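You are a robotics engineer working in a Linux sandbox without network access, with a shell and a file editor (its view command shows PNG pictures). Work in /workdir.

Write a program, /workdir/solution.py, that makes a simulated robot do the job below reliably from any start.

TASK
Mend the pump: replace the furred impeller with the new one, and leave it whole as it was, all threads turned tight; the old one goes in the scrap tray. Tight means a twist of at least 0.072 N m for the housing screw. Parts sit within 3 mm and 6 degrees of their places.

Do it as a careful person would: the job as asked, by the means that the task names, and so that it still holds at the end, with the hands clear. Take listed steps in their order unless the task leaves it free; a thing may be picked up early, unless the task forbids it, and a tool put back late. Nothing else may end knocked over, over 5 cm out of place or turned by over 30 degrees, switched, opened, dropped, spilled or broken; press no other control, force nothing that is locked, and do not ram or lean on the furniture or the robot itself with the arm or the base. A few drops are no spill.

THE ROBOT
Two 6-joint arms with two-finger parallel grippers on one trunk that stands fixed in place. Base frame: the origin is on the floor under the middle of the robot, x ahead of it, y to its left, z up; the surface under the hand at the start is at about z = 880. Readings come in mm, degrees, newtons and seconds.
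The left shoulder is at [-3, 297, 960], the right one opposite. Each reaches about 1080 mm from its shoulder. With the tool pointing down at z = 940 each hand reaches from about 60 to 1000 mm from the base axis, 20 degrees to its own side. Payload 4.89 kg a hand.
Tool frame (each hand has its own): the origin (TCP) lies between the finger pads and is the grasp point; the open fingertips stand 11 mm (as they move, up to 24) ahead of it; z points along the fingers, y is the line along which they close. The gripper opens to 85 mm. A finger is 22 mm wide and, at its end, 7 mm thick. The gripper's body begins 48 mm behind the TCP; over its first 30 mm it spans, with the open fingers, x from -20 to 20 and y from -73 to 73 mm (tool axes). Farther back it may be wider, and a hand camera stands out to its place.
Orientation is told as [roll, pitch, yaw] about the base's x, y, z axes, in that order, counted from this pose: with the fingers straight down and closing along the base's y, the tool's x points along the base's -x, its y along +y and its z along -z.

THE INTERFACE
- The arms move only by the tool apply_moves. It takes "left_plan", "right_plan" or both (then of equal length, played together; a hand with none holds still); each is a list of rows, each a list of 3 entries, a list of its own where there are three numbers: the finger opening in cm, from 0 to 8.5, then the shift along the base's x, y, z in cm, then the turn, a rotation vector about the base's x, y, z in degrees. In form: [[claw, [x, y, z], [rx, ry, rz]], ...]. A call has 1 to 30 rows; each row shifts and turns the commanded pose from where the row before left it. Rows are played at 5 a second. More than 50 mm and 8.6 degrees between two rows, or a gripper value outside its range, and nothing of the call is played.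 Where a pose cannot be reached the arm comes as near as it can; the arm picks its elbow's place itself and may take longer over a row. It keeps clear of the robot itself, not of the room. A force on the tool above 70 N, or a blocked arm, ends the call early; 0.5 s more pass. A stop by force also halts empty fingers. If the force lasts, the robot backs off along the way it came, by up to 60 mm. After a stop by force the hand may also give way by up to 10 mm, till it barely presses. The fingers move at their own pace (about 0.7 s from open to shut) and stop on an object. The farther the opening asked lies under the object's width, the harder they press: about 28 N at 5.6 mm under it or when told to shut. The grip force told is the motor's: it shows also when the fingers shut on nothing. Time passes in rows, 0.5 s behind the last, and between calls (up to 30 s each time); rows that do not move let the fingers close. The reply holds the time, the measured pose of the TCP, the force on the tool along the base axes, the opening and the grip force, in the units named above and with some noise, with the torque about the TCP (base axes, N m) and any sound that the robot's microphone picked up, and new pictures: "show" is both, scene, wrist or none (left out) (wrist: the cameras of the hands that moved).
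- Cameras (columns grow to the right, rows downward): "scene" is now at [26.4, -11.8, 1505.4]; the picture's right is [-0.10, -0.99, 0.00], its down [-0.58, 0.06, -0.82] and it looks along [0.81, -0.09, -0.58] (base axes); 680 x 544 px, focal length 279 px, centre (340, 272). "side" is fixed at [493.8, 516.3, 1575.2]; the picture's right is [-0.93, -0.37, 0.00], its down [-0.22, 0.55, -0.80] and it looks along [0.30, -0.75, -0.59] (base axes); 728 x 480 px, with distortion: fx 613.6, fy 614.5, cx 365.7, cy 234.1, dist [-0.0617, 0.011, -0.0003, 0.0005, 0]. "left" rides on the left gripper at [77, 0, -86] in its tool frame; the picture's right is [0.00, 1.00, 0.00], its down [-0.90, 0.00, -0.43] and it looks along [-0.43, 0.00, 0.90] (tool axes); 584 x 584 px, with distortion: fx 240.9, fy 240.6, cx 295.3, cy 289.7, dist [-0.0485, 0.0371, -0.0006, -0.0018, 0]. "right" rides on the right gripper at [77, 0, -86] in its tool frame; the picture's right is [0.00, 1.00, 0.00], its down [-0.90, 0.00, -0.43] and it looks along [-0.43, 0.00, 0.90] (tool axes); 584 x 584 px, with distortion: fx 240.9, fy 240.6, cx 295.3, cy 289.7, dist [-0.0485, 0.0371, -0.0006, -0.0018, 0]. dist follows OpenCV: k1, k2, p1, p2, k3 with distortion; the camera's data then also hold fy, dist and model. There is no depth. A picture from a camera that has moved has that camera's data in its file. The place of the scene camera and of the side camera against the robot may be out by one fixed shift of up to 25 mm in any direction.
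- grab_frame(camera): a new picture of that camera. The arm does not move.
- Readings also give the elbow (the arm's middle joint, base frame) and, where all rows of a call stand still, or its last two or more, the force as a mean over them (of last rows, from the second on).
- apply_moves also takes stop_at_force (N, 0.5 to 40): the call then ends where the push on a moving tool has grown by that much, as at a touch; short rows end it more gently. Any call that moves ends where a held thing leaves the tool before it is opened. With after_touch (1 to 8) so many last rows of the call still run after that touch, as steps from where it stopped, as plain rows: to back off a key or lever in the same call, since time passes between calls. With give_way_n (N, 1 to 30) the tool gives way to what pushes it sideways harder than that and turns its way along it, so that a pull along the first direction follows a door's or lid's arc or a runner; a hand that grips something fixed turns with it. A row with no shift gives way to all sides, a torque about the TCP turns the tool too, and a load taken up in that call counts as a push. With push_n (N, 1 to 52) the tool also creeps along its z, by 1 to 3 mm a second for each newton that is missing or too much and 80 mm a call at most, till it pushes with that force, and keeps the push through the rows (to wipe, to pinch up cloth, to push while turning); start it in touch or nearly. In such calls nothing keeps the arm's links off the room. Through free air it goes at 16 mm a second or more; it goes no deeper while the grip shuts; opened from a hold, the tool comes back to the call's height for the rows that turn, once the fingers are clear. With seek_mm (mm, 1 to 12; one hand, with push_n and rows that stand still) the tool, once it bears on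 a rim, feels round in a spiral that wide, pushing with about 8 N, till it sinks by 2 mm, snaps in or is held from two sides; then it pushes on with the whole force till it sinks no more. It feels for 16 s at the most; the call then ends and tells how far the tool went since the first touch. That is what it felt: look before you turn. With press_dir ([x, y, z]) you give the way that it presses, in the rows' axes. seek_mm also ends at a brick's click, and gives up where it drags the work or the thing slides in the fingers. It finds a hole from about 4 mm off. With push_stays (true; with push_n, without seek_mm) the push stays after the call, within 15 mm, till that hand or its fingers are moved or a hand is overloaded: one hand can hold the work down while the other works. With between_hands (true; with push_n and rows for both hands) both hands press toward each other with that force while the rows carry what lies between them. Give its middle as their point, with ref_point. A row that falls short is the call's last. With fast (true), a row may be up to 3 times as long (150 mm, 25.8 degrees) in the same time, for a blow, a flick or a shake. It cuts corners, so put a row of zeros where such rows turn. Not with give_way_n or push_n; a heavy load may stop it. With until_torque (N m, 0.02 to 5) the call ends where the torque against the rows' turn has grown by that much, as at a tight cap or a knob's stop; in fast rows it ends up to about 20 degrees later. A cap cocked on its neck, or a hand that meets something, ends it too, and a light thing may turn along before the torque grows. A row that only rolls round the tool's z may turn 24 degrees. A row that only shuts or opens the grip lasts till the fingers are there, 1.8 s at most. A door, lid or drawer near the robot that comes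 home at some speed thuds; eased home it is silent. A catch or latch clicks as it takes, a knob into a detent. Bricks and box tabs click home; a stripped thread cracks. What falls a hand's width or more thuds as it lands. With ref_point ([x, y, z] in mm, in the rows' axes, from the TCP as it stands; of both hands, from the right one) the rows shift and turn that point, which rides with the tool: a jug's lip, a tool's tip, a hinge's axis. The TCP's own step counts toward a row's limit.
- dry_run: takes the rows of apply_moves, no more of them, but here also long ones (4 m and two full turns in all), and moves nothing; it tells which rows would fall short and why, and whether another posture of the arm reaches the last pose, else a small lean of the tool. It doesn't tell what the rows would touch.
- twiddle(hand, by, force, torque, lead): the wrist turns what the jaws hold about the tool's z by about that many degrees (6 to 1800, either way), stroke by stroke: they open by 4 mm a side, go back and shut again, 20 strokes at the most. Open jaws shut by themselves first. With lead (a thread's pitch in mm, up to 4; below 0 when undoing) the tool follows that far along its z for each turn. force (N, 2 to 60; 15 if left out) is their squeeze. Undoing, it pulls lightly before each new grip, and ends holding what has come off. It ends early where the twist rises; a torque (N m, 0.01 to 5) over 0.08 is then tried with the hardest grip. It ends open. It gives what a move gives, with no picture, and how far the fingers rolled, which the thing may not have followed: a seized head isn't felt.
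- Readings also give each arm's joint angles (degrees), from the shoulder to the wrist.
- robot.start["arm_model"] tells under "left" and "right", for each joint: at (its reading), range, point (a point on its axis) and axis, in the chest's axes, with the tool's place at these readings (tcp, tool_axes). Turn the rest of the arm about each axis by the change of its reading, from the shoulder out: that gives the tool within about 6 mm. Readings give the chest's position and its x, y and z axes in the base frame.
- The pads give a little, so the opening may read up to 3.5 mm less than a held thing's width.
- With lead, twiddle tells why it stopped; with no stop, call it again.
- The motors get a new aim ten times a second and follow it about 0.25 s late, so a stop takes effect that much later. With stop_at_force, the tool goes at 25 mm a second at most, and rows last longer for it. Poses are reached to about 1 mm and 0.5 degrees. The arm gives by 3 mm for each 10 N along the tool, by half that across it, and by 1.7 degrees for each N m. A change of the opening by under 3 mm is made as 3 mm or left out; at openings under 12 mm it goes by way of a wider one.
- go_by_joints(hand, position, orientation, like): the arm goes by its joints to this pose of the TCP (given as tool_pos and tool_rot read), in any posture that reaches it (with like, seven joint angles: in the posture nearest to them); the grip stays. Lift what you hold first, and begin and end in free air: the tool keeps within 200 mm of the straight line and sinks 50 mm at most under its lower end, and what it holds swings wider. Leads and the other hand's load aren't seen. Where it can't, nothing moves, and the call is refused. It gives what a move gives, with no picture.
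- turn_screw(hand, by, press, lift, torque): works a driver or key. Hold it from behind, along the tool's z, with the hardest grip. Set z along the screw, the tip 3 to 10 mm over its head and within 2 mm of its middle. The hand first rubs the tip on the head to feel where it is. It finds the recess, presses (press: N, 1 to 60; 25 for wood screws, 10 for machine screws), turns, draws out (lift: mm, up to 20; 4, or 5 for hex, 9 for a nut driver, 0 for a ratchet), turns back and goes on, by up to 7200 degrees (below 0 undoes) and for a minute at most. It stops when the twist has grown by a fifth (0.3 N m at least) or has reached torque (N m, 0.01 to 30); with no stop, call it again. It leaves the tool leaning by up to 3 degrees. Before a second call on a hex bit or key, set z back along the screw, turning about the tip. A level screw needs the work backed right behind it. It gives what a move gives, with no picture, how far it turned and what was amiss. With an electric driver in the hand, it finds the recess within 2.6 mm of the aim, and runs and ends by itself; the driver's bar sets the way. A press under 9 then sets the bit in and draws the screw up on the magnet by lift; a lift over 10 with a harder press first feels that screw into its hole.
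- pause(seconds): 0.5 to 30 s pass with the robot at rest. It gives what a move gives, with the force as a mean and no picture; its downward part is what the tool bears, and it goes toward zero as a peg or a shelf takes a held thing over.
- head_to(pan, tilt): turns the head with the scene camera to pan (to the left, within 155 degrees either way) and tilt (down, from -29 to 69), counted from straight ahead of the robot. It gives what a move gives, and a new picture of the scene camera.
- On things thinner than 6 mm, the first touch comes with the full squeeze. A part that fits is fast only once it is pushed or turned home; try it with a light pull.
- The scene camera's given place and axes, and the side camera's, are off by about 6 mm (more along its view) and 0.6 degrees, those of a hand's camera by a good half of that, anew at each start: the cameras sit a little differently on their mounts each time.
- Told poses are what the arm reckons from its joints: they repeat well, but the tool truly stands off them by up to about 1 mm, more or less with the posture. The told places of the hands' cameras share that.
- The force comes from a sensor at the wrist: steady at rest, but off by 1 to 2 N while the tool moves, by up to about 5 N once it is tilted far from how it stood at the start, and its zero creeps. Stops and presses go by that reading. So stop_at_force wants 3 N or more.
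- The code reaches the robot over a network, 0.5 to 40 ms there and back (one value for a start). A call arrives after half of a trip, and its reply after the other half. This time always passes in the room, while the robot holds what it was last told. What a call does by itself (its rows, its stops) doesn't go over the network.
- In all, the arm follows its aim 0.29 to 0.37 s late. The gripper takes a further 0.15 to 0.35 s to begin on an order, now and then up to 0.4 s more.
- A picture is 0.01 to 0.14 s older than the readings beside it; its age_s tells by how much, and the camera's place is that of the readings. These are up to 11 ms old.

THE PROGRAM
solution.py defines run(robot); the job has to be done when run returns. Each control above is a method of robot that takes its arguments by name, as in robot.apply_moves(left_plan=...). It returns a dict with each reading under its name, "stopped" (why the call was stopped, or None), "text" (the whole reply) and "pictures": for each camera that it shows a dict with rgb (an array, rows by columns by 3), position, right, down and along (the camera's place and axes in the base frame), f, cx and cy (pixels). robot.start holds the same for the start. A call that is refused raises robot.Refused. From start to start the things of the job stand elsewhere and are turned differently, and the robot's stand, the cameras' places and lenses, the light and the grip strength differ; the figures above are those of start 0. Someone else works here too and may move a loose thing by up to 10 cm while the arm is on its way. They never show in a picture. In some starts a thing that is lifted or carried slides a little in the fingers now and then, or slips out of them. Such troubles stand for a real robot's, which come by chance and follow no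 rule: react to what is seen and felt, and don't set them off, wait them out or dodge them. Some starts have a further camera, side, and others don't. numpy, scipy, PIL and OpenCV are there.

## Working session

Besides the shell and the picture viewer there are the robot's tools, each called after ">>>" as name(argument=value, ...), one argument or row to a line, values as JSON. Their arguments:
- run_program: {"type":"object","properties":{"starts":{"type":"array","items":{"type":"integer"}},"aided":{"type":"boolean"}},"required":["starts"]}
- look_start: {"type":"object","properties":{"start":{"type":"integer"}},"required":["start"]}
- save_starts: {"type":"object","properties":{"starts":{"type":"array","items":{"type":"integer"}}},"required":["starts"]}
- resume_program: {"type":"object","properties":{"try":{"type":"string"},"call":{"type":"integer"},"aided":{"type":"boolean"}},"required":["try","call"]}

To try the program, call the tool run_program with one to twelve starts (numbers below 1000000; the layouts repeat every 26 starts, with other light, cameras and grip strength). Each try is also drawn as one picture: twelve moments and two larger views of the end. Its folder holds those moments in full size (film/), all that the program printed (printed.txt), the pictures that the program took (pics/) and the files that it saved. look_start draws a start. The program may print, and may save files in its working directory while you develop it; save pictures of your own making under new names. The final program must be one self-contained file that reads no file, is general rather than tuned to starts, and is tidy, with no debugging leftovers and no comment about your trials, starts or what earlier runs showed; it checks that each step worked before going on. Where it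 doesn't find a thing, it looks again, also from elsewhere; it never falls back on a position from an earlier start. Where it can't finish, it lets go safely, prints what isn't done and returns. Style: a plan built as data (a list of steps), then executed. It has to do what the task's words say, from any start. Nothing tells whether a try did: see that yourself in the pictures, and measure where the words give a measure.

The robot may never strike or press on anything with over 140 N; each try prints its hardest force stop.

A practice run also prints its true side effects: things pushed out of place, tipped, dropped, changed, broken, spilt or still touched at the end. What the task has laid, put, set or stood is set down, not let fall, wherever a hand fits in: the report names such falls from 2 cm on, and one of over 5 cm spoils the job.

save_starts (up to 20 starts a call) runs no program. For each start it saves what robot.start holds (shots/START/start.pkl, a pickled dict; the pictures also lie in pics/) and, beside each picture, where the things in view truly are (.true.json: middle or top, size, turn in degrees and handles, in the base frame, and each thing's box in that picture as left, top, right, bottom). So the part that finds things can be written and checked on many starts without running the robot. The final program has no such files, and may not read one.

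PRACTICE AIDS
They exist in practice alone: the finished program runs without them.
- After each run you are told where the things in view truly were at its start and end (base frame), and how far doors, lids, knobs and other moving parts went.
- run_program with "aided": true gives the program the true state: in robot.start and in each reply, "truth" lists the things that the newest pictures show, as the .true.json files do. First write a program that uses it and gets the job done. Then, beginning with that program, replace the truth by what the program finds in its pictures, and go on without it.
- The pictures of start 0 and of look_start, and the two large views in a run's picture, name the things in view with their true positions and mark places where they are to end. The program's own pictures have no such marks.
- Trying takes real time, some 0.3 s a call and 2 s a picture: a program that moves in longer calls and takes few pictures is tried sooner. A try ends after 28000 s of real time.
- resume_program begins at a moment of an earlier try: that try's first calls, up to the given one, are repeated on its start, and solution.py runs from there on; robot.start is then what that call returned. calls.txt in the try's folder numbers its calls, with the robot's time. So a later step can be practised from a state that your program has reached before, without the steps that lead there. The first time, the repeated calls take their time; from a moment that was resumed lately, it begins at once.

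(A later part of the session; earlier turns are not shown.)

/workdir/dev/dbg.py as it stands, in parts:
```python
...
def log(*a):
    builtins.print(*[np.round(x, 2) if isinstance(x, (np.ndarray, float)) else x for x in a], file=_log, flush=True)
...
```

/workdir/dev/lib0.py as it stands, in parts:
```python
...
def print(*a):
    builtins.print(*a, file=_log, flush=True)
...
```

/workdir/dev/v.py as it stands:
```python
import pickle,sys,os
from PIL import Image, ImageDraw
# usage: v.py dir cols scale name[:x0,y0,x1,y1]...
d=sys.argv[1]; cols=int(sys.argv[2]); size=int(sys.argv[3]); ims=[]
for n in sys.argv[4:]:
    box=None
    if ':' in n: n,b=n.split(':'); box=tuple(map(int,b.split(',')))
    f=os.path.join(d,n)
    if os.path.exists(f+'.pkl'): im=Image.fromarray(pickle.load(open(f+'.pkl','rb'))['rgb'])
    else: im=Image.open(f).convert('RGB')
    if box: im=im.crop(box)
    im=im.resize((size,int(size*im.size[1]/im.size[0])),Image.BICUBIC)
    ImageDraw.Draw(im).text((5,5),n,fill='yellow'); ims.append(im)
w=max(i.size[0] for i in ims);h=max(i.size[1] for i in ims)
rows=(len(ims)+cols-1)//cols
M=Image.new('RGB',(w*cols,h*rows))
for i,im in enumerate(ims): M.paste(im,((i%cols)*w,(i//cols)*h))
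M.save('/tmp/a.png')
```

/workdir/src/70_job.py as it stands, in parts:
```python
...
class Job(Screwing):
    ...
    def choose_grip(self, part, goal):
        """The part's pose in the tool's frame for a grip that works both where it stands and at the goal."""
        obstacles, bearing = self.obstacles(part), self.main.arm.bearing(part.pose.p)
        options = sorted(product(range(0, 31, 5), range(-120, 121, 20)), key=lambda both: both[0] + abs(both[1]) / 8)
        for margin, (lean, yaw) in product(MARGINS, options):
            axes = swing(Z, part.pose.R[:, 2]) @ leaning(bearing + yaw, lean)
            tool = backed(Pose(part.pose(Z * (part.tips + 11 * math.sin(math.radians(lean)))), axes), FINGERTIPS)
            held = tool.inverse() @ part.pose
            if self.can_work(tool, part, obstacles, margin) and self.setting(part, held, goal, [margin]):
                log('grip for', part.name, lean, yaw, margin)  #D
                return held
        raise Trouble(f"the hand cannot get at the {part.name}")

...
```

```bash
cd /workdir; cat dev/strokes.py; for s in 0 1; do echo == $s; grep -E "STEP|TROUBLE|heights|twist|contact|SEAT|left \[|roll|held " runs/020_start$s/log.txt | cut -c1-170; done
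```

```text
import sys,re
for run in sys.argv[1:]:
    print('==',run); row=''
    for l in open(f'/workdir/runs/{run}/log.txt'):
        l=re.sub(r'\s+',' ',l.strip())
        if l.startswith('stroke'): row=l[7:]
        elif l.startswith('in hand screwdriver'): row+=' | sh '+l.split()[-1]
        elif l.startswith('pump'): print('  ',row,l[l.index('tip'):]); row=''
        elif l.startswith(('held','TROUBLE','contact','twist')): print(l[:110]); row=''
        elif l.startswith('grip t'): print('grip',l[l.index('op '):][:14])
== 0
STEP find the pump t 0.0
STEP calibrate the helper's camera t 3.7
calib left [-8.  0.  0.] [ 3.17  1.51 -2.18  0.48  0.35  0.24  2.53  8.21 -0.26  0.01 -0.05  0.56  0.12  0.08  0.    0.    0.   -0.1 ] [0.74 0.86 0.95 0.54 0.77 0.91 0.7 
STEP calibrate the main hand's camera t 18.9
STEP note the places t 33.2
STEP undo the left screw t 33.2
held right [-42.16   0.02  13.84] [162.33  -1.02  11.83] moved [-0.2  -0.16 -0.24] 0.62
grip t 99.9 left [656.0, 5.0, 1104.3] [-60.0, 0.3, 0.2] F [4.2, 1.5, 1.4] T [0.15, 0.4, -0.8] op 27.6 27.9 J 91.0 13.7 
held left [-85.9   -1.45   5.93] [118.58   0.58   7.19] moved [-0.02 -0.33  0.09] 0.59
held right [ -0.08  -0.46 -39.23] [  2.43  -0.62 165.25] moved [ 0.79 -0.36  0.65] 0.6
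contact [ 0.1  48.34  8.07]
heights [ 7.49  8.17  8.57  9.17  9.73 10.22 10.99 11.47 11.51 11.57]
STEP undo the right screw t 242.1
held right [ -0.49  -0.69 -39.73] [  2.51  -0.38 164.75] moved [ 0.08  0.25 -0.5 ] 0.63
contact [  0.33 -47.7    8.05]
heights [ 7.34  7.96  8.54  9.35  9.75 10.26 10.75 11.35 11.14 11.24]
STEP take off the housing t 369.4
held right [ -0.49  -0.55 -40.45] [  2.63  -0.48 164.03] moved [ 0.12 -0.11 -0.72] 0.67
grip t 391.2 left [656.0, 2.9, 1106.7] [-0.9, -45.1, -89.0] F [2.1, 0.4, 1.2] T [0.11, 0.42, -0.43] op 27.6 27.8 J 83.2 -74.8 
      left [-0.29  0.52 -0.  ]
STEP take off the strainer t 440.7
      left [0.72 0.41 0.1 ]
STEP put the furred impeller in the scrap tray t 478.3
      left [ 0.67 -0.09  0.38]
STEP fit the new impeller t 512.7
      left [-0.24 -0.37 20.01]
   STOP right 554.8 stopped in row 2 (right hand): it sank and bears again, or is held from two sides; the commanded pose is now the measured one
seek t 554.8 right [794.7, -121.6, 993.1] [-0.4, -0.5, 49.4] F [1.3, 0.6, 0.6] T [-0.08, 0.13, -0.01] op 14.7 28.2 J 52.7 -37.0 stopped in row 2 (right hand): it sank and
    X right joints allow a turn about the tool's z of: [210.0, -130.0] | the right tool went since the first touch: [-0.7, -0.6, -0.6] | stopped in row 2 (right hand): it
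      left [-0.04 -0.7  -0.58]
SEAT new impeller [-0.46 -0.54  0.22] -0.62 0.11 0.63
STEP fit the strainer t 564.6
      left [-0.19 -0.07 -0.1 ]
SEAT strainer [-0.59 -0.29  0.84] -0.46 0.1 0.86
STEP fit the housing t 602.4
      left [-0.52  0.51 -0.1 ]
SEAT housing [-0.28  0.43  0.01] -0.05 0.07 0.84
STEP tighten the left screw t 643.7
held left [-85.6   -0.84   6.  ] [118.9   -0.     6.62] moved [0.03 0.49 0.91] 0.58
held right [ -0.53   0.02 -41.09] [ -1.04  -1.64 163.4 ] moved [ 0.28 -0.93 -0.46] 0.79
contact [ 0.18 47.92 12.27]
contact [ 0.82 48.5  10.1 ]
   twist 0.02 [ 1.37 48.48  7.18] [ 0.5 -0.1  5.9] 29.2
   twist 0.03 [ 1.51 48.44  7.18] [0.5 0.1 6.2] 29.2
   twist 0.08 [ 1.44 48.27  7.17] [ 0.9 -0.4  6. ] 29.2
   twist 0.08 [ 1.4  48.37  7.17] [0.1 0.1 5.9] 29.2
   twist 0.12 [ 1.69 48.33  7.41] [ 0.6 -0.1  5.4] 29.2
   twist 0.16 [ 1.99 47.82  7.08] [ 0.9 -0.1  5.7] 29.2
STEP tighten the right screw t 816.8
held right [ -0.22  -0.67 -41.48] [ -2.89  -0.49 163.  ] moved [-0.47  1.41 -0.16] 0.72
contact [  0.18 -48.52  11.97]
   twist -0.0 [  1.12 -48.56   6.87] [ 0.5 -0.6  7.5] 29.2
   twist 0.06 [  1.02 -48.6    6.87] [ 0.2 -0.2  7.5] 29.2
   twist 0.07 [  0.84 -48.47   6.87] [0.1 0.  6. ] 29.2
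   twist 0.07 [  0.98 -48.43   6.87] [ 0.8 -0.3  7.4] 29.2
   twist 0.12 [  0.97 -48.51   6.77] [ 0.4 -0.2  7.2] 29.2
   twist 0.12 [  0.88 -48.59   6.77] [ 0.6 -0.4  7.1] 29.2
   twist 0.16 [  0.75 -48.59   6.97] [ 0.7 -0.4  7.2] 29.2
STEP put the screwdriver back t 946.9
held right [ -0.    -0.81 -42.08] [ -3.19   0.16 162.39] moved [-0.3   0.65 -0.61] 0.75
grip t 967.1 left [654.6, 4.3, 1105.9] [0.9, -44.7, -91.4] F [3.3, 0.2, 0.9] T [0.03, 0.4, -0.4] op 27.6 27.8 J 83.5 -76.6 
held left [-86.36  -1.07   8.88] [118.13   0.06   8.5 ] moved [0.44 0.33 0.52] 0.52
roll 0.3
STEP clear the hands t 1010.8
== 1
STEP find the pump t 0.0
STEP calibrate the helper's camera t 2.9
STEP calibrate the main hand's camera t 17.1
calib left [-4.  0.  0.] [ 0.25  3.1  -4.45 -0.12  0.06  0.17  3.81  0.11  0.66 -0.04  0.   -0.35  0.44 -0.02  0.    0.    0.    0.02] [0.87 0.84 0.91 0.72 0.97 0.99 0.83
STEP note the places t 30.2
STEP undo the left screw t 30.2
held right [-86.79  -0.48  11.89] [117.71   0.67  11.61] moved [-0.16 -0.18 -0.43] 0.52
grip t 96.0 left [655.8, 32.2, 1132.9] [-45.5, 0.2, -0.3] F [0.1, -0.6, -1.2] T [-0.1, 0.07, 0.06] op 29.3 28.1 J 82.0 10.4 
held left [  0.79  -0.16 -39.94] [  0.24  -1.25 164.56] moved [-0.11  0.03  0.21] 0.69
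contact [-0.28 49.37  7.31]
heights [ 6.76  7.26  7.84  8.16  8.87  9.45  9.83 10.34 10.54 10.26]
TROUBLE the screw does not come up t 222.0
STEP undo the left screw t 227.1
held left [  0.62   0.26 -40.46] [ -0.14  -1.69 164.03] moved [-0.38 -0.44 -0.52] 0.57
contact [-0.68 48.54 12.22]
heights [10.77 10.97 10.98 10.97]
STEP undo the right screw t 291.9
held left [  1.11  -0.17 -40.78] [  0.07  -1.21 163.71] moved [ 0.21  0.48 -0.32] 0.53
contact [  1.18 -47.83   7.58]
heights [ 6.85  7.47  8.    8.49  8.92  9.64 10.24 10.64 11.08 10.92]
STEP take off the housing t 413.4
held left [ -0.06  -0.68 -41.23] [  1.19  -1.01 163.27] moved [-0.26 -0.77 -0.41] 0.54
grip t 456.0 left [793.3, 29.6, 1040.2] [0.2, -5.0, -28.3] F [0.2, -0.4, 0.4] T [0.06, 0.02, 0.0] op 31.7 28.8 J 40.9 -9.7 
put t 475.1 left [655.4, 84.5, 964.4] [0.1, -5.2, -28.3] F [-0.4, -0.5, 0.8] T [0.08, -0.06, 0.02] op 31.7 28.4 J 86.2 -10.5 stopped in row 28 (left hand): the force on t
      left [0.02 0.04 0.2 ]
STEP take off the strainer t 480.9
grip t 497.2 left [795.4, 28.7, 1015.0] [-0.1, -0.3, -28.1] F [-0.3, 0.0, 1.1] T [-0.02, -0.05, -0.01] op 16.1 28.9 J 34.9 -9.4 
put t 513.1 left [664.8, 183.3, 938.8] [-0.1, -0.3, -28.1] F [-0.1, -0.3, 1.1] T [0.02, 0.01, 0.02] op 16.1 28.8 J 90.1 -18.8 stopped in row 16 (left hand): the force on 
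      left [-0.56  0.02 -0.2 ]
STEP put the furred impeller in the scrap tray t 518.2
grip t 532.3 left [795.6, 29.1, 992.8] [-0.1, 0.0, -28.0] F [0.0, -0.1, 0.8] T [0.01, -0.02, -0.02] op 15.1 28.8 J 38.0 -9.3 
put t 547.6 left [804.7, 219.5, 930.6] [0.3, -0.1, 1.7] F [-0.1, -0.2, 0.7] T [0.03, -0.03, 0.0] op 15.1 28.6 J 64.1 6.9 stopped in row 15 (left hand): the force on the t
      left [ 0.13 -0.05 -0.11]
STEP fit the new impeller t 553.3
grip t 573.7 left [701.5, -114.5, 923.3] [12.5, -14.1, -41.2] F [0.5, -0.1, 0.3] T [-0.02, 0.11, 0.0] op 16.1 29.3 J 64.8 -7.5 
put t 588.8 left [795.3, 29.4, 993.6] [0.1, 0.4, -45.9] F [-0.1, 0.0, 1.5] T [0.0, -0.03, 0.01] op 16.1 28.7 J 37.2 -27.1 stopped in row 15 (left hand): the force on the 
      left [-0.24  0.29  0.45]
SEAT new impeller [-0.12  0.14  0.56] 0.2 0.14 0.92
STEP fit the strainer t 597.5
grip t 611.6 left [664.4, 183.8, 938.8] [0.2, -0.1, -21.1] F [-0.2, 0.1, 0.4] T [-0.03, -0.05, 0.0] op 16.1 28.8 J 90.0 -11.6 
put t 627.5 left [796.0, 28.8, 1014.9] [0.2, 0.0, -21.6] F [-0.2, 0.2, 1.1] T [-0.04, -0.01, 0.01] op 16.1 29.1 J 34.1 -2.8 stopped in row 16 (left hand): the force on th
      left [ 0.65 -0.49  0.1 ]
SEAT strainer [ 0.33 -0.69  1.24] 0.11 0.08 0.88
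STEP fit the housing t 636.9
grip t 651.5 left [654.1, 84.7, 964.6] [-0.2, -5.2, -29.6] F [0.0, -0.1, 1.1] T [0.05, 0.11, -0.02] op 31.7 28.9 J 86.4 -11.8 
put t 669.9 left [792.9, 30.5, 1051.7] [-0.1, -5.3, -29.9] F [-0.7, -0.2, 0.0] T [0.08, -0.01, 0.04] op 31.7 28.5 J 39.7 -11.5 stopped in row 23 (left hand): the force on
      left [-0.02 -0.29 11.11]
seek t 688.1 left [791.7, 30.0, 1038.9] [0.1, -5.6, -26.1] F [-1.2, 3.2, 7.0] T [-0.05, -0.05, 0.23] op 31.2 28.5 J 42.7 -7.5 
      left [-0.61 -0.55 -1.68]
SEAT housing [-1.31 -0.82 -0.35] -0.18 0.21 0.9
STEP tighten the left screw t 698.3
held right [-86.46   0.25   5.69] [118.04  -0.07   6.27] moved [0.02 0.78 0.52] 0.57
grip t 720.8 left [653.4, 31.9, 1132.4] [-45.0, -0.4, 0.4] F [0.3, 1.0, -1.5] T [0.03, 0.12, -0.02] op 29.3 28.8 J 83.1 11.6 
held left [ -0.05  -0.43 -40.05] [  0.35  -1.07 164.44] moved [-0.45 -0.85  0.42] 0.66
contact [ 0.63 49.17 12.59]
   twist 0.0 [-0.23 48.97  6.04] [-0.2  0.4  6.9] 29.3
   twist 0.05 [-0.1  48.94  5.95] [-0.2  0.2  7.4] 29.3
   twist 0.03 [ 0.11 48.95  5.85] [-0.2 -0.4  6.7] 29.3
   twist 0.07 [ 0.33 48.92  5.76] [-0.6 -0.8  6.6] 29.3
   twist 0.1 [ 0.34 49.02  5.76] [-0.2  0.   6.4] 29.3
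   twist 0.14 [ 0.09 49.03  5.85] [-0.3 -0.2  6.2] 29.3
STEP tighten the right screw t 856.7
held left [  0.43   0.09 -40.2 ] [  0.03  -1.35 164.29] moved [-0.32 -0.28 -0.15] 0.52
contact [  0.69 -49.32  11.17]
contact [  0.91 -49.54  10.99]
   twist 0.01 [  0.6  -47.62   5.3 ] [-0.6 -0.6  5.5] 29.3
   twist 0.07 [  0.81 -47.5    5.31] [-1.  -0.4  5.6] 29.3
   twist 0.08 [  0.42 -47.59   5.4 ] [-1.  -0.3  6.4] 29.3
   twist 0.11 [  0.57 -47.56   5.43] [-0.3 -0.5  5.8] 29.3
   twist 0.13 [  0.68 -47.35   5.46] [-0.4 -0.3  5.8] 29.3
   twist 0.17 [  0.58 -47.46   5.47] [ 0.1 -0.8  5.6] 29.3
STEP put the screwdriver back t 999.7
held left [ -1.18  -0.84 -40.63] [  3.24  -0.12 163.82] moved [ 0.49 -0.09 -0.79] 0.63
roll 0.02
STEP clear the hands t 1034.9
```

View /workdir/runs/020_start0/film.png

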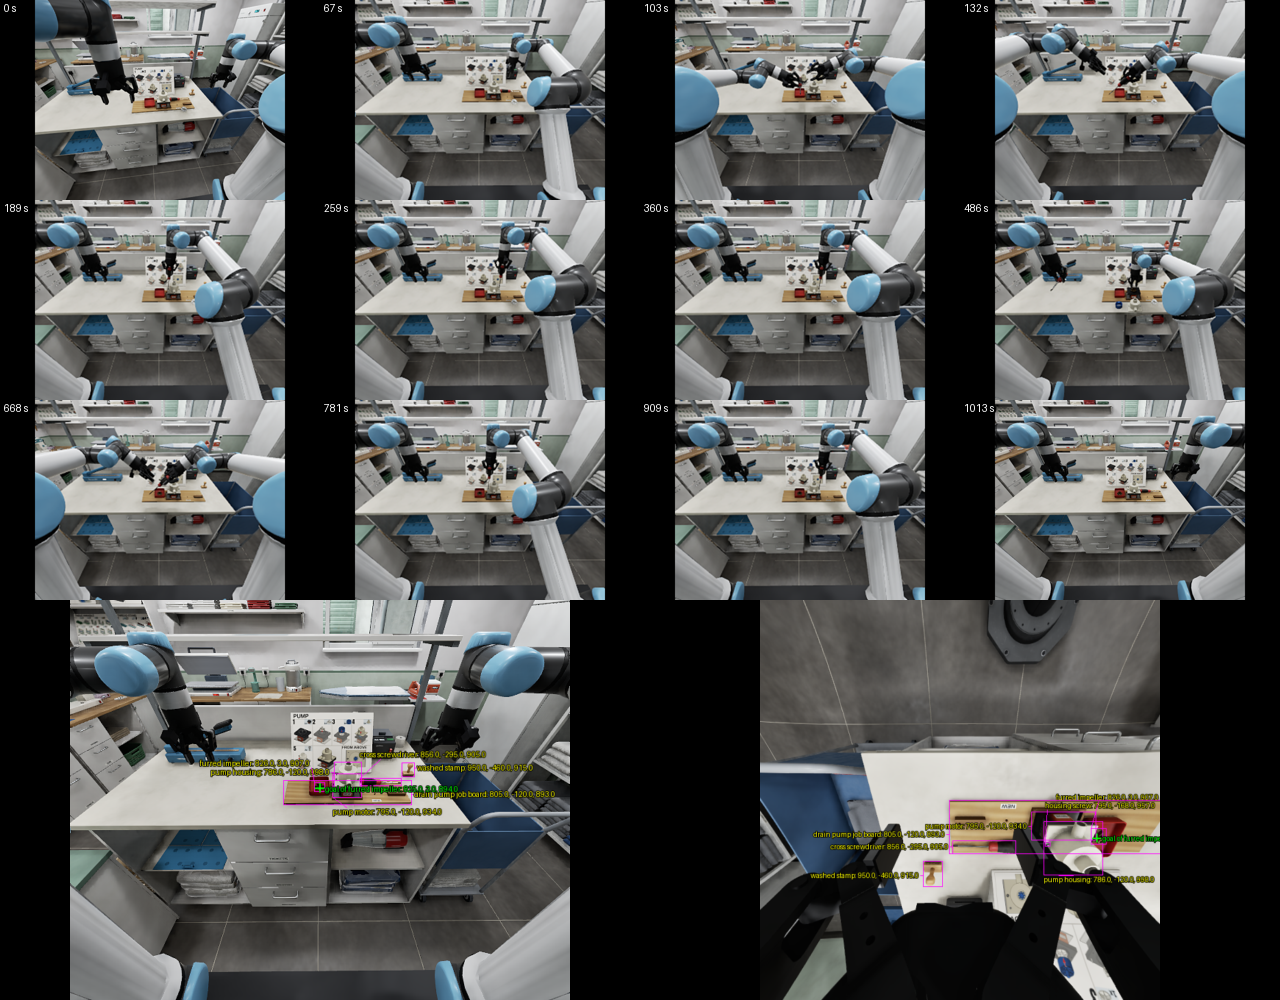

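```bash
cd /workdir && cat > dev/brief.py <<'E'
import sys,re
# usage: brief.py RUN [t0 t1]
run=sys.argv[1]; t0,t1=(map(float,sys.argv[2:4]) if len(sys.argv)>2 else (0,1e9))
t=0; row=''; pic=''
for l in open(f'/workdir/runs/{run}/log.txt'):
    l=re.sub(r'\s+',' ',l.strip()).replace('[ ','[').replace(' ]',']')
    m=re.search(r'(?:^stroke| t|STOP \w+) (\d+\.\d+)',l)
    if m: t=float(m.group(1))
    if l.startswith('pic'): pic=l.split()[1]; continue
    if not t0<=t<=t1: continue
    if l.startswith('stroke'): row=l[7:]
    elif l.startswith('in hand screwdriver'):
        j=float(l.split()[4]); row+=f' |p{pic} j{j:.1f} sh'+l.split()[-1]
    elif l.startswith('pump'): print('  ',row,l[l.index('tip'):]); row=''
    elif l.startswith(('held','SEAT','in hand','plate')): print(f'p{pic}',l[:120]); row=''
    elif l.startswith(('TROUBLE','contact','twist','STEP','heights','roll','left','grip for','closing')): print(l[:130])
    elif l.startswith('STOP') and ('force on the tool' not in l or 'N' in l[-1]) and 'torque' not in l: print(l[:130])
    elif l.startswith('grip t'): print('grip',l.split()[2:4],l[l.index('op '):][:14])
E
python3 dev/brief.py 020_start2 0 800
```

```text
STEP find the pump t 0.0
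STEP calibrate the helper's camera t 3.6
STEP calibrate the main hand's camera t 18.3
STEP note the places t 31.6
STEP undo the left screw t 31.6
grip ['76.2', 'right'] op 33.5 38.8 J
p10 held right [-41.29 -0.03 12.26] [163.2 -0.74 14.54] moved [0.65 0.08 1.14] 0.54
closing -59.94
grip ['97.4', 'left'] op 27.6 38.8 J
p12 held left [-85.91 -0.99 6.09] [118.59 0.46 5.51] moved [-0.2 0.62 -0.48] 0.58
closing -150.1
grip ['122.5', 'right'] op 29.2 39.1 J
p14 held right [0.84 -0.27 -39.4] [0.53 -0.88 165.1] moved [-0.32 -1.86 0.54] 0.77
    |p15 j0.7 sh0.77 tip [0.53 -0.88 165.1]
    |p16 j2.2 sh0.45 tip [-0.77 -2.63 165.1]
contact [0.09 47.93 9.31]
   153.7 [-0.4 1.85 7.4] [0.4 1.7 3.8] 0.01 29.2 |p17 j0.6 sh0.58 tip [-0.77 -2.63 165.1]
   162.3 [0.16 2.14 7.79] [-0.5 1.8 5.8] 0.01 29.2 |p18 j0.8 sh0.52 tip [-0.77 -2.63 165.1]
   172.2 [0.23 1.48 8.44] [0.8 1.5 5.] -0.01 29.2 |p19 j0.5 sh0.6 tip [-0.77 -2.63 165.1]
   184.6 [0.59 1.28 8.82] [-0.2 0.9 5.8] -0.01 29.2 |p20 j0.8 sh0.57 tip [-0.77 -2.63 165.1]
   197.0 [0.61 2.08 9.45] [1. 0.7 7.4] -0.0 29.2 |p21 j0.5 sh0.5 tip [-0.77 -2.63 165.1]
   205.6 [1.1 1.47 10.03] [0.4 1.7 6.1] -0.0 29.2 |p22 j0.6 sh0.55 tip [-0.77 -2.63 165.1]
   214.2 [0.63 1.59 10.7] [1.2 0.8 4.3] 0.01 29.2 |p23 j0.4 sh0.58 tip [-0.77 -2.63 165.1]
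   224.1 [0.65 1.47 11.14] [0.6 2.2 4.5] -0.01 29.2 |p24 j2.7 sh0.44 tip [-1.7 -1.83 162.68]
contact [-1.06 48.33 12.11]
   235.9 [0. 0.99 11.53] [1. 1.6 4.7] -0.01 29.2 |p25 j0.6 sh0.59 tip [-1.7 -1.83 162.68]
   244.5 [-0.02 0.98 11.55] [0.8 1.1 5.2] 0.01 29.2 |p26 j3.2 sh0.52 tip [-0.31 -1.43 159.83]
contact [-0.87 48.16 7.74]
   256.9 [0.09 1.43 7.11] [1.3 1.1 5.6] 0.01 28.9 |p27 j2.5 sh0.6 tip [-0.1 -1.46 157.29]
contact [-0.4 48.31 9.4]
   267.4 [0.06 1.29 9.51] [-0.1 0.3 6.9] 0.0 28.9 |p28 j0.9 sh0.59 tip [-0.1 -1.46 157.29]
heights [7.4 7.79 8.44 8.82 9.45 10.03 10.7 11.53 9.51]
TROUBLE the screw does not come up t 277.1
STEP undo the left screw t 282.1
p30 held right [1.35 -0.41 -49.31] [0.63 -0.73 155.19] moved [0.73 0.73 -2.1] 0.82
p32 held right [1.58 -0.67 -49.36] [0.6 -0.67 155.14] moved [-0.03 0.06 -0.05] 0.77
closing -0.72
grip ['306.9', 'left'] op 27.6 39.3 J
p34 held left [-85.99 -0.44 7.16] [118.51 -0.54 5.73] moved [0.07 0.16 -0.08] 0.57
closing -149.16
grip ['326.9', 'right'] op 29.2 38.6 J
p36 held right [0.07 -0.23 -40.02] [-0.23 -1.25 164.48] moved [-0.82 -1.59 0.77] 0.75
    |p37 j1.1 sh0.8 tip [-0.23 -1.25 164.48]
    |p38 j2.3 sh0.55 tip [-1.47 -3.1 163.81]
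contact [0.05 48.12 14.89]
   358.6 [-2.52 2.21 15.06] [-1.8 1.8 9.5] 0.01 29.2 |p39 j0.7 sh0.46 tip [-1.47 -3.1 163.81]
contact [-0.64 47.64 14.9]
   368.9 [0.28 1.83 12.19] [0. 1.4 2.4] 0.01 29.2 |p40 j0.8 sh0.41 tip [-1.47 -3.1 163.81]
   377.6 [0.76 1.56 12.06] [0.7 0.5 6.6] 0.01 29.2 |p41 j0.1 sh0.48 tip [-1.47 -3.1 163.81]
   388.8 [1.17 0.9 12.18] [1. 0.8 5.5] 0.01 29.2 |p42 j0.4 sh0.49 tip [-1.47 -3.1 163.81]
   397.4 [0.89 1.49 11.98] [0.8 1.1 5.] 0.01 29.2 |p43 j0.3 sh0.52 tip [-1.47 -3.1 163.81]
heights [12.19 12.06 12.18 11.98]
STEP undo the right screw t 410.9
p45 held right [0.65 -0.1 -40.34] [-1.74 -1.2 164.14] moved [-0.27 1.9 0.34] 0.76
    |p46 j0.5 sh0.82 tip [-1.74 -1.2 164.14]
    |p47 j0.6 sh0.6 tip [-1.74 -1.2 164.14]
contact [-0.34 -47.96 7.77]
   438.5 [-0.01 -0.06 7.36] [0.9 -0.1 8.2] -0.02 29.2 |p48 j0.6 sh0.53 tip [-1.74 -1.2 164.14]
   447.1 [-0.04 0.06 7.87] [0.8 0.1 5.3] -0.01 29.2 |p49 j1.0 sh0.57 tip [-1.74 -1.2 164.14]
   455.8 [-0.03 0.01 8.36] [0.1 -0.2 6.7] -0.01 29.2 |p50 j1.0 sh0.55 tip [-1.74 -1.2 164.14]
   464.5 [-0.16 -0.29 9.06] [0.5 -0.1 6.] 0.0 29.2 |p51 j0.8 sh0.58 tip [-1.74 -1.2 164.14]
   473.1 [0.29 -0.03 9.46] [0.3 -0.5 5.8] 0.0 29.2 |p52 j2.8 sh0.61 tip [-4.31 -1.41 163.13]
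contact [-2.21 -49.54 9.61]
   485.4 [-1.15 0.95 8.89] [0.1 0.7 6.4] -0.02 29.2 |p53 j0.6 sh0.47 tip [-4.31 -1.41 163.13]
   494.4 [-0.86 1.28 9.62] [-0.6 1. 6.7] -0.01 29.2 |p54 j0.9 sh0.57 tip [-4.31 -1.41 163.13]
   503.4 [-0.37 0.5 10.09] [0.2 1.1 5.5] -0.01 29.2 |p55 j3.3 sh0.6 tip [-5.32 -1.96 160.01]
contact [0.01 -48.31 12.11]
   516.2 [-2.73 0.06 11.67] [-1.4 0.6 7.6] 0.01 28.9 |p56 j1.1 sh0.53 tip [-5.32 -1.96 160.01]
   527.8 [-1.72 0.39 11.62] [-0.6 0. 7.1] 0.0 28.9 |p57 j1.6 sh0.58 tip [-6.07 -2.41 158.71]
TROUBLE the screwdriver has slid too far in the grip t 538.7
STEP undo the right screw t 543.9
p59 held right [1.34 -0.2 -48.78] [-2.83 -0.37 155.68] moved [3.24 2.03 -3.03] 0.79
p61 held right [1.52 -0.21 -48.82] [-2.88 -0.43 155.63] moved [-0.05 -0.06 -0.05] 0.76
closing 0.23
grip ['568.7', 'left'] op 27.6 39.0 J
p63 held left [-87.44 -0.73 7.79] [117.05 0.17 5.52] moved [-0.26 0.35 0.24] 0.61
closing -150.23
grip ['589.9', 'right'] op 29.2 39.1 J
p65 held right [0.49 0.2 -39.38] [-0.15 -1.94 165.1] moved [0.18 -0.87 0.58] 0.73
    |p66 j0.8 sh0.7 tip [-0.15 -1.94 165.1]
    |p67 j0.3 sh0.63 tip [-0.15 -1.94 165.1]
contact [-0.84 -47.77 12.71]
   619.2 [0.06 0.36 11.2] [0. -0.2 7.2] 0.01 29.2 |p68 j3.5 sh0.62 tip [-2.81 -1.07 162.99]
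contact [-0.22 -47.88 13.14]
   632.0 [-3.24 -1.44 12.95] [-2.1 -0.5 8.8] 0.01 29.2 |p69 j1.0 sh0.56 tip [-2.81 -1.07 162.99]
contact [-0.98 -47.65 13.14]
   643.6 [-1.36 -0.56 12.73] [-0.7 -0.6 8.7] 0.01 29.2 |p70 j2.6 sh0.56 tip [-4.09 -0.64 160.82]
contact [0.35 -48.35 11.62]
   655.7 [-3.88 -0.61 11.35] [-2.2 -0.2 9.2] 0.02 28.9 |p71 j1.5 sh0.52 tip [-3.35 0.15 159.74]
contact [-0.21 -47.31 12.8]
   667.4 [-2.73 1.45 10.71] [-1.4 0.9 5.2] -0.0 28.9 |p72 j1.5 sh0.51 tip [-1.93 0.33 159.41]
contact [-0.88 -48.94 11.43]
   681.5 [-1.08 0.75 11.11] [-1. -0.1 8.4] 0.01 28.9 |p73 j1.1 sh0.52 tip [-1.93 0.33 159.41]
   690.1 [-1.5 0.62 10.94] [-1.2 0.9 5.6] 0.02 28.9 |p74 j2.1 sh0.54 tip [-2.58 0.07 157.42]
contact [-2.13 -49.72 10.23]
   700.7 [-2.6 1.46 10.22] [-2. 0. 8.6] -0.0 28.9 |p75 j0.8 sh0.55 tip [-2.58 0.07 157.42]
   713.1 [-2.15 1.43 10.44] [-1.3 0.5 5.7] 0.02 28.9 |p76 j0.8 sh0.52 tip [-2.58 0.07 157.42]
   721.7 [-2.16 0.83 10.33] [-1.3 0.8 3.9] -0.0 28.9 |p77 j0.5 sh0.55 tip [-2.58 0.07 157.42]
heights [11.11 10.22 10.44 10.33]
TROUBLE the screw does not come up t 731.1
STEP undo the right screw t 736.4
p79 held right [1.04 -0.45 -49.46] [-0.25 -0.15 155.03] moved [2.32 -0.23 -2.38] 0.8
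p81 held right [1.47 -0.88 -49.29] [-0.16 -0.01 155.21] moved [0.09 0.14 0.17] 0.74
closing 0.29
grip ['761.7', 'left'] op 27.6 38.9 J
p83 held left [-87.09 -0.79 8.19] [117.4 0.25 6.05] moved [0.26 0.03 -0.08] 0.58
closing -150.21
grip ['782.9', 'right'] op 29.2 38.5 J
p85 held right [0.83 -0.17 -40.23] [-1.47 -0.95 164.26] moved [-0.46 -0.87 0.37] 0.75
    |p86 j0.5 sh0.76 tip [-1.47 -0.95 164.26]
    |p87 j0.3 sh0.65 tip [-1.47 -0.95 164.26]
```

```bash
cd /workdir && python3 dev/brief.py 020_start2 800 2000 | cut -c1-140
```

```text
contact [-0.43 -47.88 12.66]
   811.0 [0.08 0.17 12.55] [0. 0.8 8.1] 0.02 29.2 |p88 j0.5 sh0.68 tip [-1.47 -0.95 164.26]
   819.7 [0.05 0.27 12.45] [0.5 0.3 5.3] 0.01 29.2 |p89 j0.4 sh0.64 tip [-1.47 -0.95 164.26]
   830.9 [-0.33 0.96 12.45] [0.3 0.8 4.5] 0.02 29.2 |p90 j1.1 sh0.56 tip [-1.47 -0.95 164.26]
   839.5 [0.25 1.22 12.55] [0.9 0. 5.9] 0.01 29.2 |p91 j0.2 sh0.48 tip [-1.47 -0.95 164.26]
heights [12.55 12.45 12.45 12.55]
STEP take off the housing t 850.2
p93 held right [0.44 -0.08 -40.19] [-1.62 -0.96 164.3] moved [-0.15 -0. 0.05] 0.75
closing 0.34
grip ['869.5', 'left'] op 27.6 39.3 J
grip for housing 0 0 8.0
grip ['894.0', 'right'] op 31.2 38.7 J
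p98 in hand housing jump 0.99 [0.16 0.03 -0.09] 0.73
left [0.83 -0.05 0.1]
STEP take off the strainer t 918.8
grip for strainer 0 0 8.0
grip ['935.7', 'right'] op 16.0 38.7 J
p104 in hand strainer jump 1.58 [0.98 -0.07 -1.24] 0.66
left [0.28 0.55 0.2]
STEP put the furred impeller in the scrap tray t 957.2
grip for furred impeller 5 0 8.0
grip ['971.3', 'right'] op 14.8 38.6 J
p110 in hand furred impeller jump 0.41 [-0.15 0.03 0.35] 0.42
left [-0.32 0.35 0.18]
STEP fit the new impeller t 992.5
p113 plate [796.05 -69.7 954.19] 0.19 0.66
grip for new impeller 0 0 8.0
grip ['1013.2', 'right'] op 16.0 38.8 J
p117 in hand new impeller jump 1.52 [0.98 0.06 -0.15] 0.57
left [0.37 0.02 0.9]
p119 plate [796.17 -69.8 954.19] 0.12 0.71
p119 SEAT new impeller [0.02 -0.02 0.5] 0.6 0.13 0.92
STEP fit the strainer t 1037.5
grip for strainer 0 0 8.0
grip ['1050.2', 'right'] op 16.0 39.1 J
p123 in hand strainer jump 0.46 [0.14 0.01 0.38] 0.71
left [-0.41 0.48 -0.1]
p125 plate [796.02 -69.78 954.19] 0.15 0.66
p125 SEAT strainer [-0.27 0.49 0.82] 0.18 0.44 0.83
STEP fit the housing t 1075.7
grip for housing 0 0 8.0
grip ['1089.1', 'right'] op 31.6 38.3 J
p129 in hand housing jump 0.71 [0.13 0.02 -0.07] 0.78
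left [0.15 -0.2 4.7]
STOP right 1114.5 stopped in row 2 (right hand): it sank and bears again, or is held from two sides; the commanded pose is now the
left [-0.24 -0.65 0.41]
p131 SEAT housing [-0.7 -1. -0.06] 0.8 0.07 0.89
STEP tighten the left screw t 1124.1
p133 held left [-86.75 -1. 9.22] [117.74 0.15 7.86] moved [0.18 -0.21 0.03] 0.57
closing -149.51
grip ['1145.7', 'right'] op 29.2 39.3 J
p135 held right [-0.13 -0.65 -39.7] [-1.29 -0.76 164.79] moved [-0.41 -1.3 0.79] 0.68
    |p136 j0.4 sh0.8 tip [-1.29 -0.76 164.79]
    |p137 j2.1 sh0.74 tip [-1.07 -0.09 162.78]
contact [0.9 48.87 12.04]
   1179.9 [0.94 1.13 10.31] [0.6 1.2 5.5] 0.05 29.2 |p138 j0.3 sh0.73 tip [-1.07 -0.09 162.78]
   1188.6 [0.97 0.89 9.99] [0.4 0.6 5.4] 0.03 29.2 |p139 j1.8 sh0.8 tip [-1.4 -0.08 160.97]
contact [0.99 48.43 10.39]
   1202.3 [1.02 1.27 9.16] [1.1 0.9 5.3] 0.02 29.2 |p140 j0.1 sh0.73 tip [-1.4 -0.08 160.97]
   1210.9 [0.61 0.51 8.55] [1.1 0.4 4.4] 0.03 29.2 |p141 j0.2 sh0.68 tip [-1.4 -0.08 160.97]
   1222.7 [0.55 1.17 7.89] [0.9 0.3 3.7] 0.03 29.2 |p142 j0.2 sh0.73 tip [-1.4 -0.08 160.97]
   1234.5 [0.88 1.12 7.4] [0.4 0.3 5.3] 0.02 29.2 |p143 j0.5 sh0.69 tip [-1.4 -0.08 160.97]
   1247.6 [1.09 1.06 6.76] [0.8 1.2 4.6] 0.02 29.2 |p144 j5.8 sh0.38 tip [1.36 1.61 156.15]
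TROUBLE the screwdriver has slid too far in the grip t 1257.4
STEP tighten the left screw t 1262.8
p146 held right [0.15 -0.84 -49.28] [-0.12 0.06 155.22] moved [-1.48 -1.55 -0.93] 0.72
p148 held right [-0.21 -0.57 -49.36] [-0.1 -0.23 155.14] moved [0.02 -0.29 -0.07] 0.77
closing -0.57
grip ['1287.5', 'left'] op 27.2 38.8 J
p150 held left [-85.92 -0.87 4.44] [118.57 0.18 5.96] moved [-0.27 -0.03 -0.05] 0.56
closing -149.4
grip ['1308.1', 'right'] op 29.2 38.6 J
p152 held right [-0.72 -0.29 -39.18] [-0.55 -0.7 165.32] moved [0.39 -1.45 0.44] 0.77
    |p153 j5.6 sh0.82 tip [3.98 0.43 162.24]
    |p154 j0.6 sh0.82 tip [3.98 0.43 162.24]
contact [0.37 48.41 6.11]
   1344.8 [0.78 0.91 5.41] [1.1 0. 6.4] 0.02 29.2 |p155 j0.2 sh0.75 tip [3.98 0.43 162.24]
twist -0.01 [0.09 48.93 5.21] [-0.5 0.2 6.2] 29.2
twist 0.01 [0.46 48.84 5.17] [0.6 0.6 5.8] 29.2
twist 0.09 [0.14 48.79 5.23] [1.2 0.4 5.7] 29.2
twist 0.07 [0.11 48.98 5.21] [0.6 -0.2 6.] 29.2
twist 0.09 [0.03 48.87 5.34] [0.6 0.7 6.2] 29.2
twist 0.11 [0.18 49.27 5.29] [1.1 0.6 5.1] 29.2
twist 0.13 [0.41 49.16 5.25] [0.6 0.4 6.2] 29.2
twist 0.13 [0.41 49.18 5.24] [0.6 0.3 5.3] 29.2
twist 0.23 [0.25 49.07 5.39] [0.9 -0.3 6.2] 29.2
   1351.8 [0.07 0.86 5.47] [1.2 0.4 0.5] -0.07 29.2 |p156 j0.4 sh0.75 tip [3.98 0.43 162.24]
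STEP tighten the right screw t 1378.2
p158 held right [-1.32 -0.81 -43.38] [4.13 -0.08 161.04] moved [0.15 -0.51 -1.2] 0.73
p160 held right [-1.38 -0.7 -43.26] [3.98 -0.06 161.17] moved [-0.15 0.02 0.12] 0.74
closing -0.21
grip ['1402.5', 'left'] op 27.6 38.9 J
p162 held left [-86.34 -1.65 7.78] [118.14 0.76 6.39] moved [-0.33 0.51 0.04] 0.58
closing -149.89
grip ['1423.5', 'right'] op 29.2 38.6 J
p164 held right [-0.27 0.03 -40.38] [0.29 -1.71 164.11] moved [-0.47 -1.28 0.29] 0.78
    |p165 j0.5 sh0.75 tip [0.29 -1.71 164.11]
    |p166 j0.3 sh0.7 tip [0.29 -1.71 164.11]
contact [-0.12 -47.42 12.71]
   1458.6 [-0.83 0.95 11.41] [0.4 1.5 3.3] 0.03 29.2 |p167 j0.7 sh0.72 tip [0.29 -1.71 164.11]
   1467.2 [-0.8 1.41 10.63] [1. 2.5 4.4] 0.03 29.2 |p168 j0.3 sh0.65 tip [0.29 -1.71 164.11]
   1476.2 [-0.93 1.47 10.12] [1.5 1.6 4.1] 0.04 29.2 |p169 j0.5 sh0.74 tip [0.29 -1.71 164.11]
   1485.4 [-0.7 1.54 9.52] [1.2 1.4 3.9] 0.04 29.2 |p170 j0.2 sh0.71 tip [0.29 -1.71 164.11]
   1494.0 [-0.84 1.44 8.71] [-0.2 1.3 4.1] 0.03 29.2 |p171 j0.3 sh0.66 tip [0.29 -1.71 164.11]
   1505.8 [-0.97 1.27 8.12] [0.2 1.2 3.9] 0.03 29.2 |p172 j0.1 sh0.66 tip [0.29 -1.71 164.11]
   1517.7 [-0.64 1.83 7.63] [0.5 2.1 3.3] 0.03 29.2 |p173 j0.2 sh0.68 tip [0.29 -1.71 164.11]
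   1529.5 [-1.32 1.62 6.82] [0.8 1.9 5.3] 0.03 29.2 |p174 j0.2 sh0.67 tip [0.29 -1.71 164.11]
twist 0.02 [0.75 -47.88 6.63] [0.2 0.1 5.8] 29.2
twist 0.02 [0.66 -48.04 6.74] [1. 0.3 5.7] 29.2
twist 0.09 [0.54 -48.02 6.82] [0.1 0.4 5.6] 29.2
twist 0.12 [0.56 -48.05 6.82] [0.9 0.1 6.3] 29.2
twist 0.15 [0.19 -47.93 6.73] [0.1 0.8 5.7] 29.2
   1537.1 [0.3 0.22 6.71] [1.6 0.6 0.8] -0.08 29.2 |p175 j4.0 sh0.63 tip [-0.09 -1.15 160.13]
contact [-0.39 -46.51 7.42]
twist 0.02 [-0. -46.42 6.11] [1.2 0.1 2.8] 28.9
twist 0.24 [-0.02 -46.48 6.11] [0.5 0.9 3.7] 28.9
   1552.5 [-0.44 1.45 6.31] [1. 0.5 -1.3] 0.02 28.9 |p176 j0.7 sh0.7 tip [-0.09 -1.15 160.13]
STEP put the screwdriver back t 1565.3
p178 held right [-0.44 -0.11 -45.02] [-0.1 -0.45 159.48] moved [-0. 0.7 -0.65] 0.78
closing -0.05
grip ['1585.5', 'left'] op 27.6 39.1 J
p180 held left [-85.63 -0.91 5.72] [118.86 0.83 5.32] moved [0.04 0.35 -0.65] 0.51
closing 179.93
grip ['1609.7', 'right'] op 33.1 38.6 J
roll -0.19
STOP right 1620.5 stopped in row 20 (right hand): the held thing left the tool; the commanded pose is now the measured one
TROUBLE the screwdriver has slipped out of the right hand t 1620.5
STEP put the screwdriver back t 1630.0
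TROUBLE no hand can get at the screwdriver t 1685.5
STEP put the screwdriver back t 1685.5
TROUBLE no hand can get at the screwdriver t 1690.8
STEP put the screwdriver back t 1690.8
TROUBLE no hand can get at the screwdriver t 1696.2
STEP put the screwdriver back t 1696.2
TROUBLE no hand can get at the screwdriver t 1702.2
```

```bash
cd /workdir && grep -n "T " runs/020_start2/log.txt | grep -i driver | tail -8; grep -A12 "t 1630.0" runs/020_start2/log.txt | cut -c1-150;  python3 dev/v.py runs/020_start2 3 500 v181 v182 v183 v184 v185 v186
```

```text
61:    T cross screwdriver [855.0, -245.0, 905.0] -90.0 0 [890.0, 921.0]
148:    T cross screwdriver [679.0, -3.0, 1165.0] -33.0 88 [1061.0, 1268.0]
269:    T cross screwdriver [679.0, -145.0, 1166.0] -66.0 87 [1063.0, 1269.0]
361:    T cross screwdriver [683.0, -148.0, 1166.0] -84.0 87 [1063.0, 1269.0]
623:    T cross screwdriver [681.0, -6.0, 1164.0] -32.0 88 [1061.0, 1267.0]
774:    T cross screwdriver [973.0, -289.0, 888.0] -125.0 171 [857.0, 918.0]
STEP put the screwdriver back t 1630.0
  pic 181 right
      fit screwdriver [ 856.6  -143.75  885.23] 0.7 93.1 share 0.01 colour 1.0
      fit screwdriver [867.71 -50.   907.82] -177.0 70.0 share 0.35 colour 1.0
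      fit screwdriver [869.02 -83.4  906.47] -175.0 71.5 share 0.33 colour 1.0
      fit screwdriver [ 870.7  -271.11  895.86] 175.5 96.6 share 0.17 colour 1.0
      fit screwdriver [ 806.95 -202.16 1150.1 ] 166.2 155.1 share 0.2 colour 1.0
      fit screwdriver [ 824.6  -227.06 1156.76] 165.9 170.9 share 0.16 colour 1.0
      fit screwdriver [ 812.1  -237.85 1160.28] -6.9 165.6 share 0.1 colour 1.0
      fit screwdriver [870.65 -99.94 897.59] -172.7 44.0 share 0.31 colour 1.0
      fit screwdriver [870.48 -86.14 898.74] -171.8 59.1 share 0.33 colour 1.0
      fit screwdriver [ 870.04 -181.52  898.47] -1.0 75.8 share 0.13 colour 1.0
      fit screwdriver [ 812.23 -246.85 1164.25] -45.0 174.8 share 0.06 colour 1.0
```

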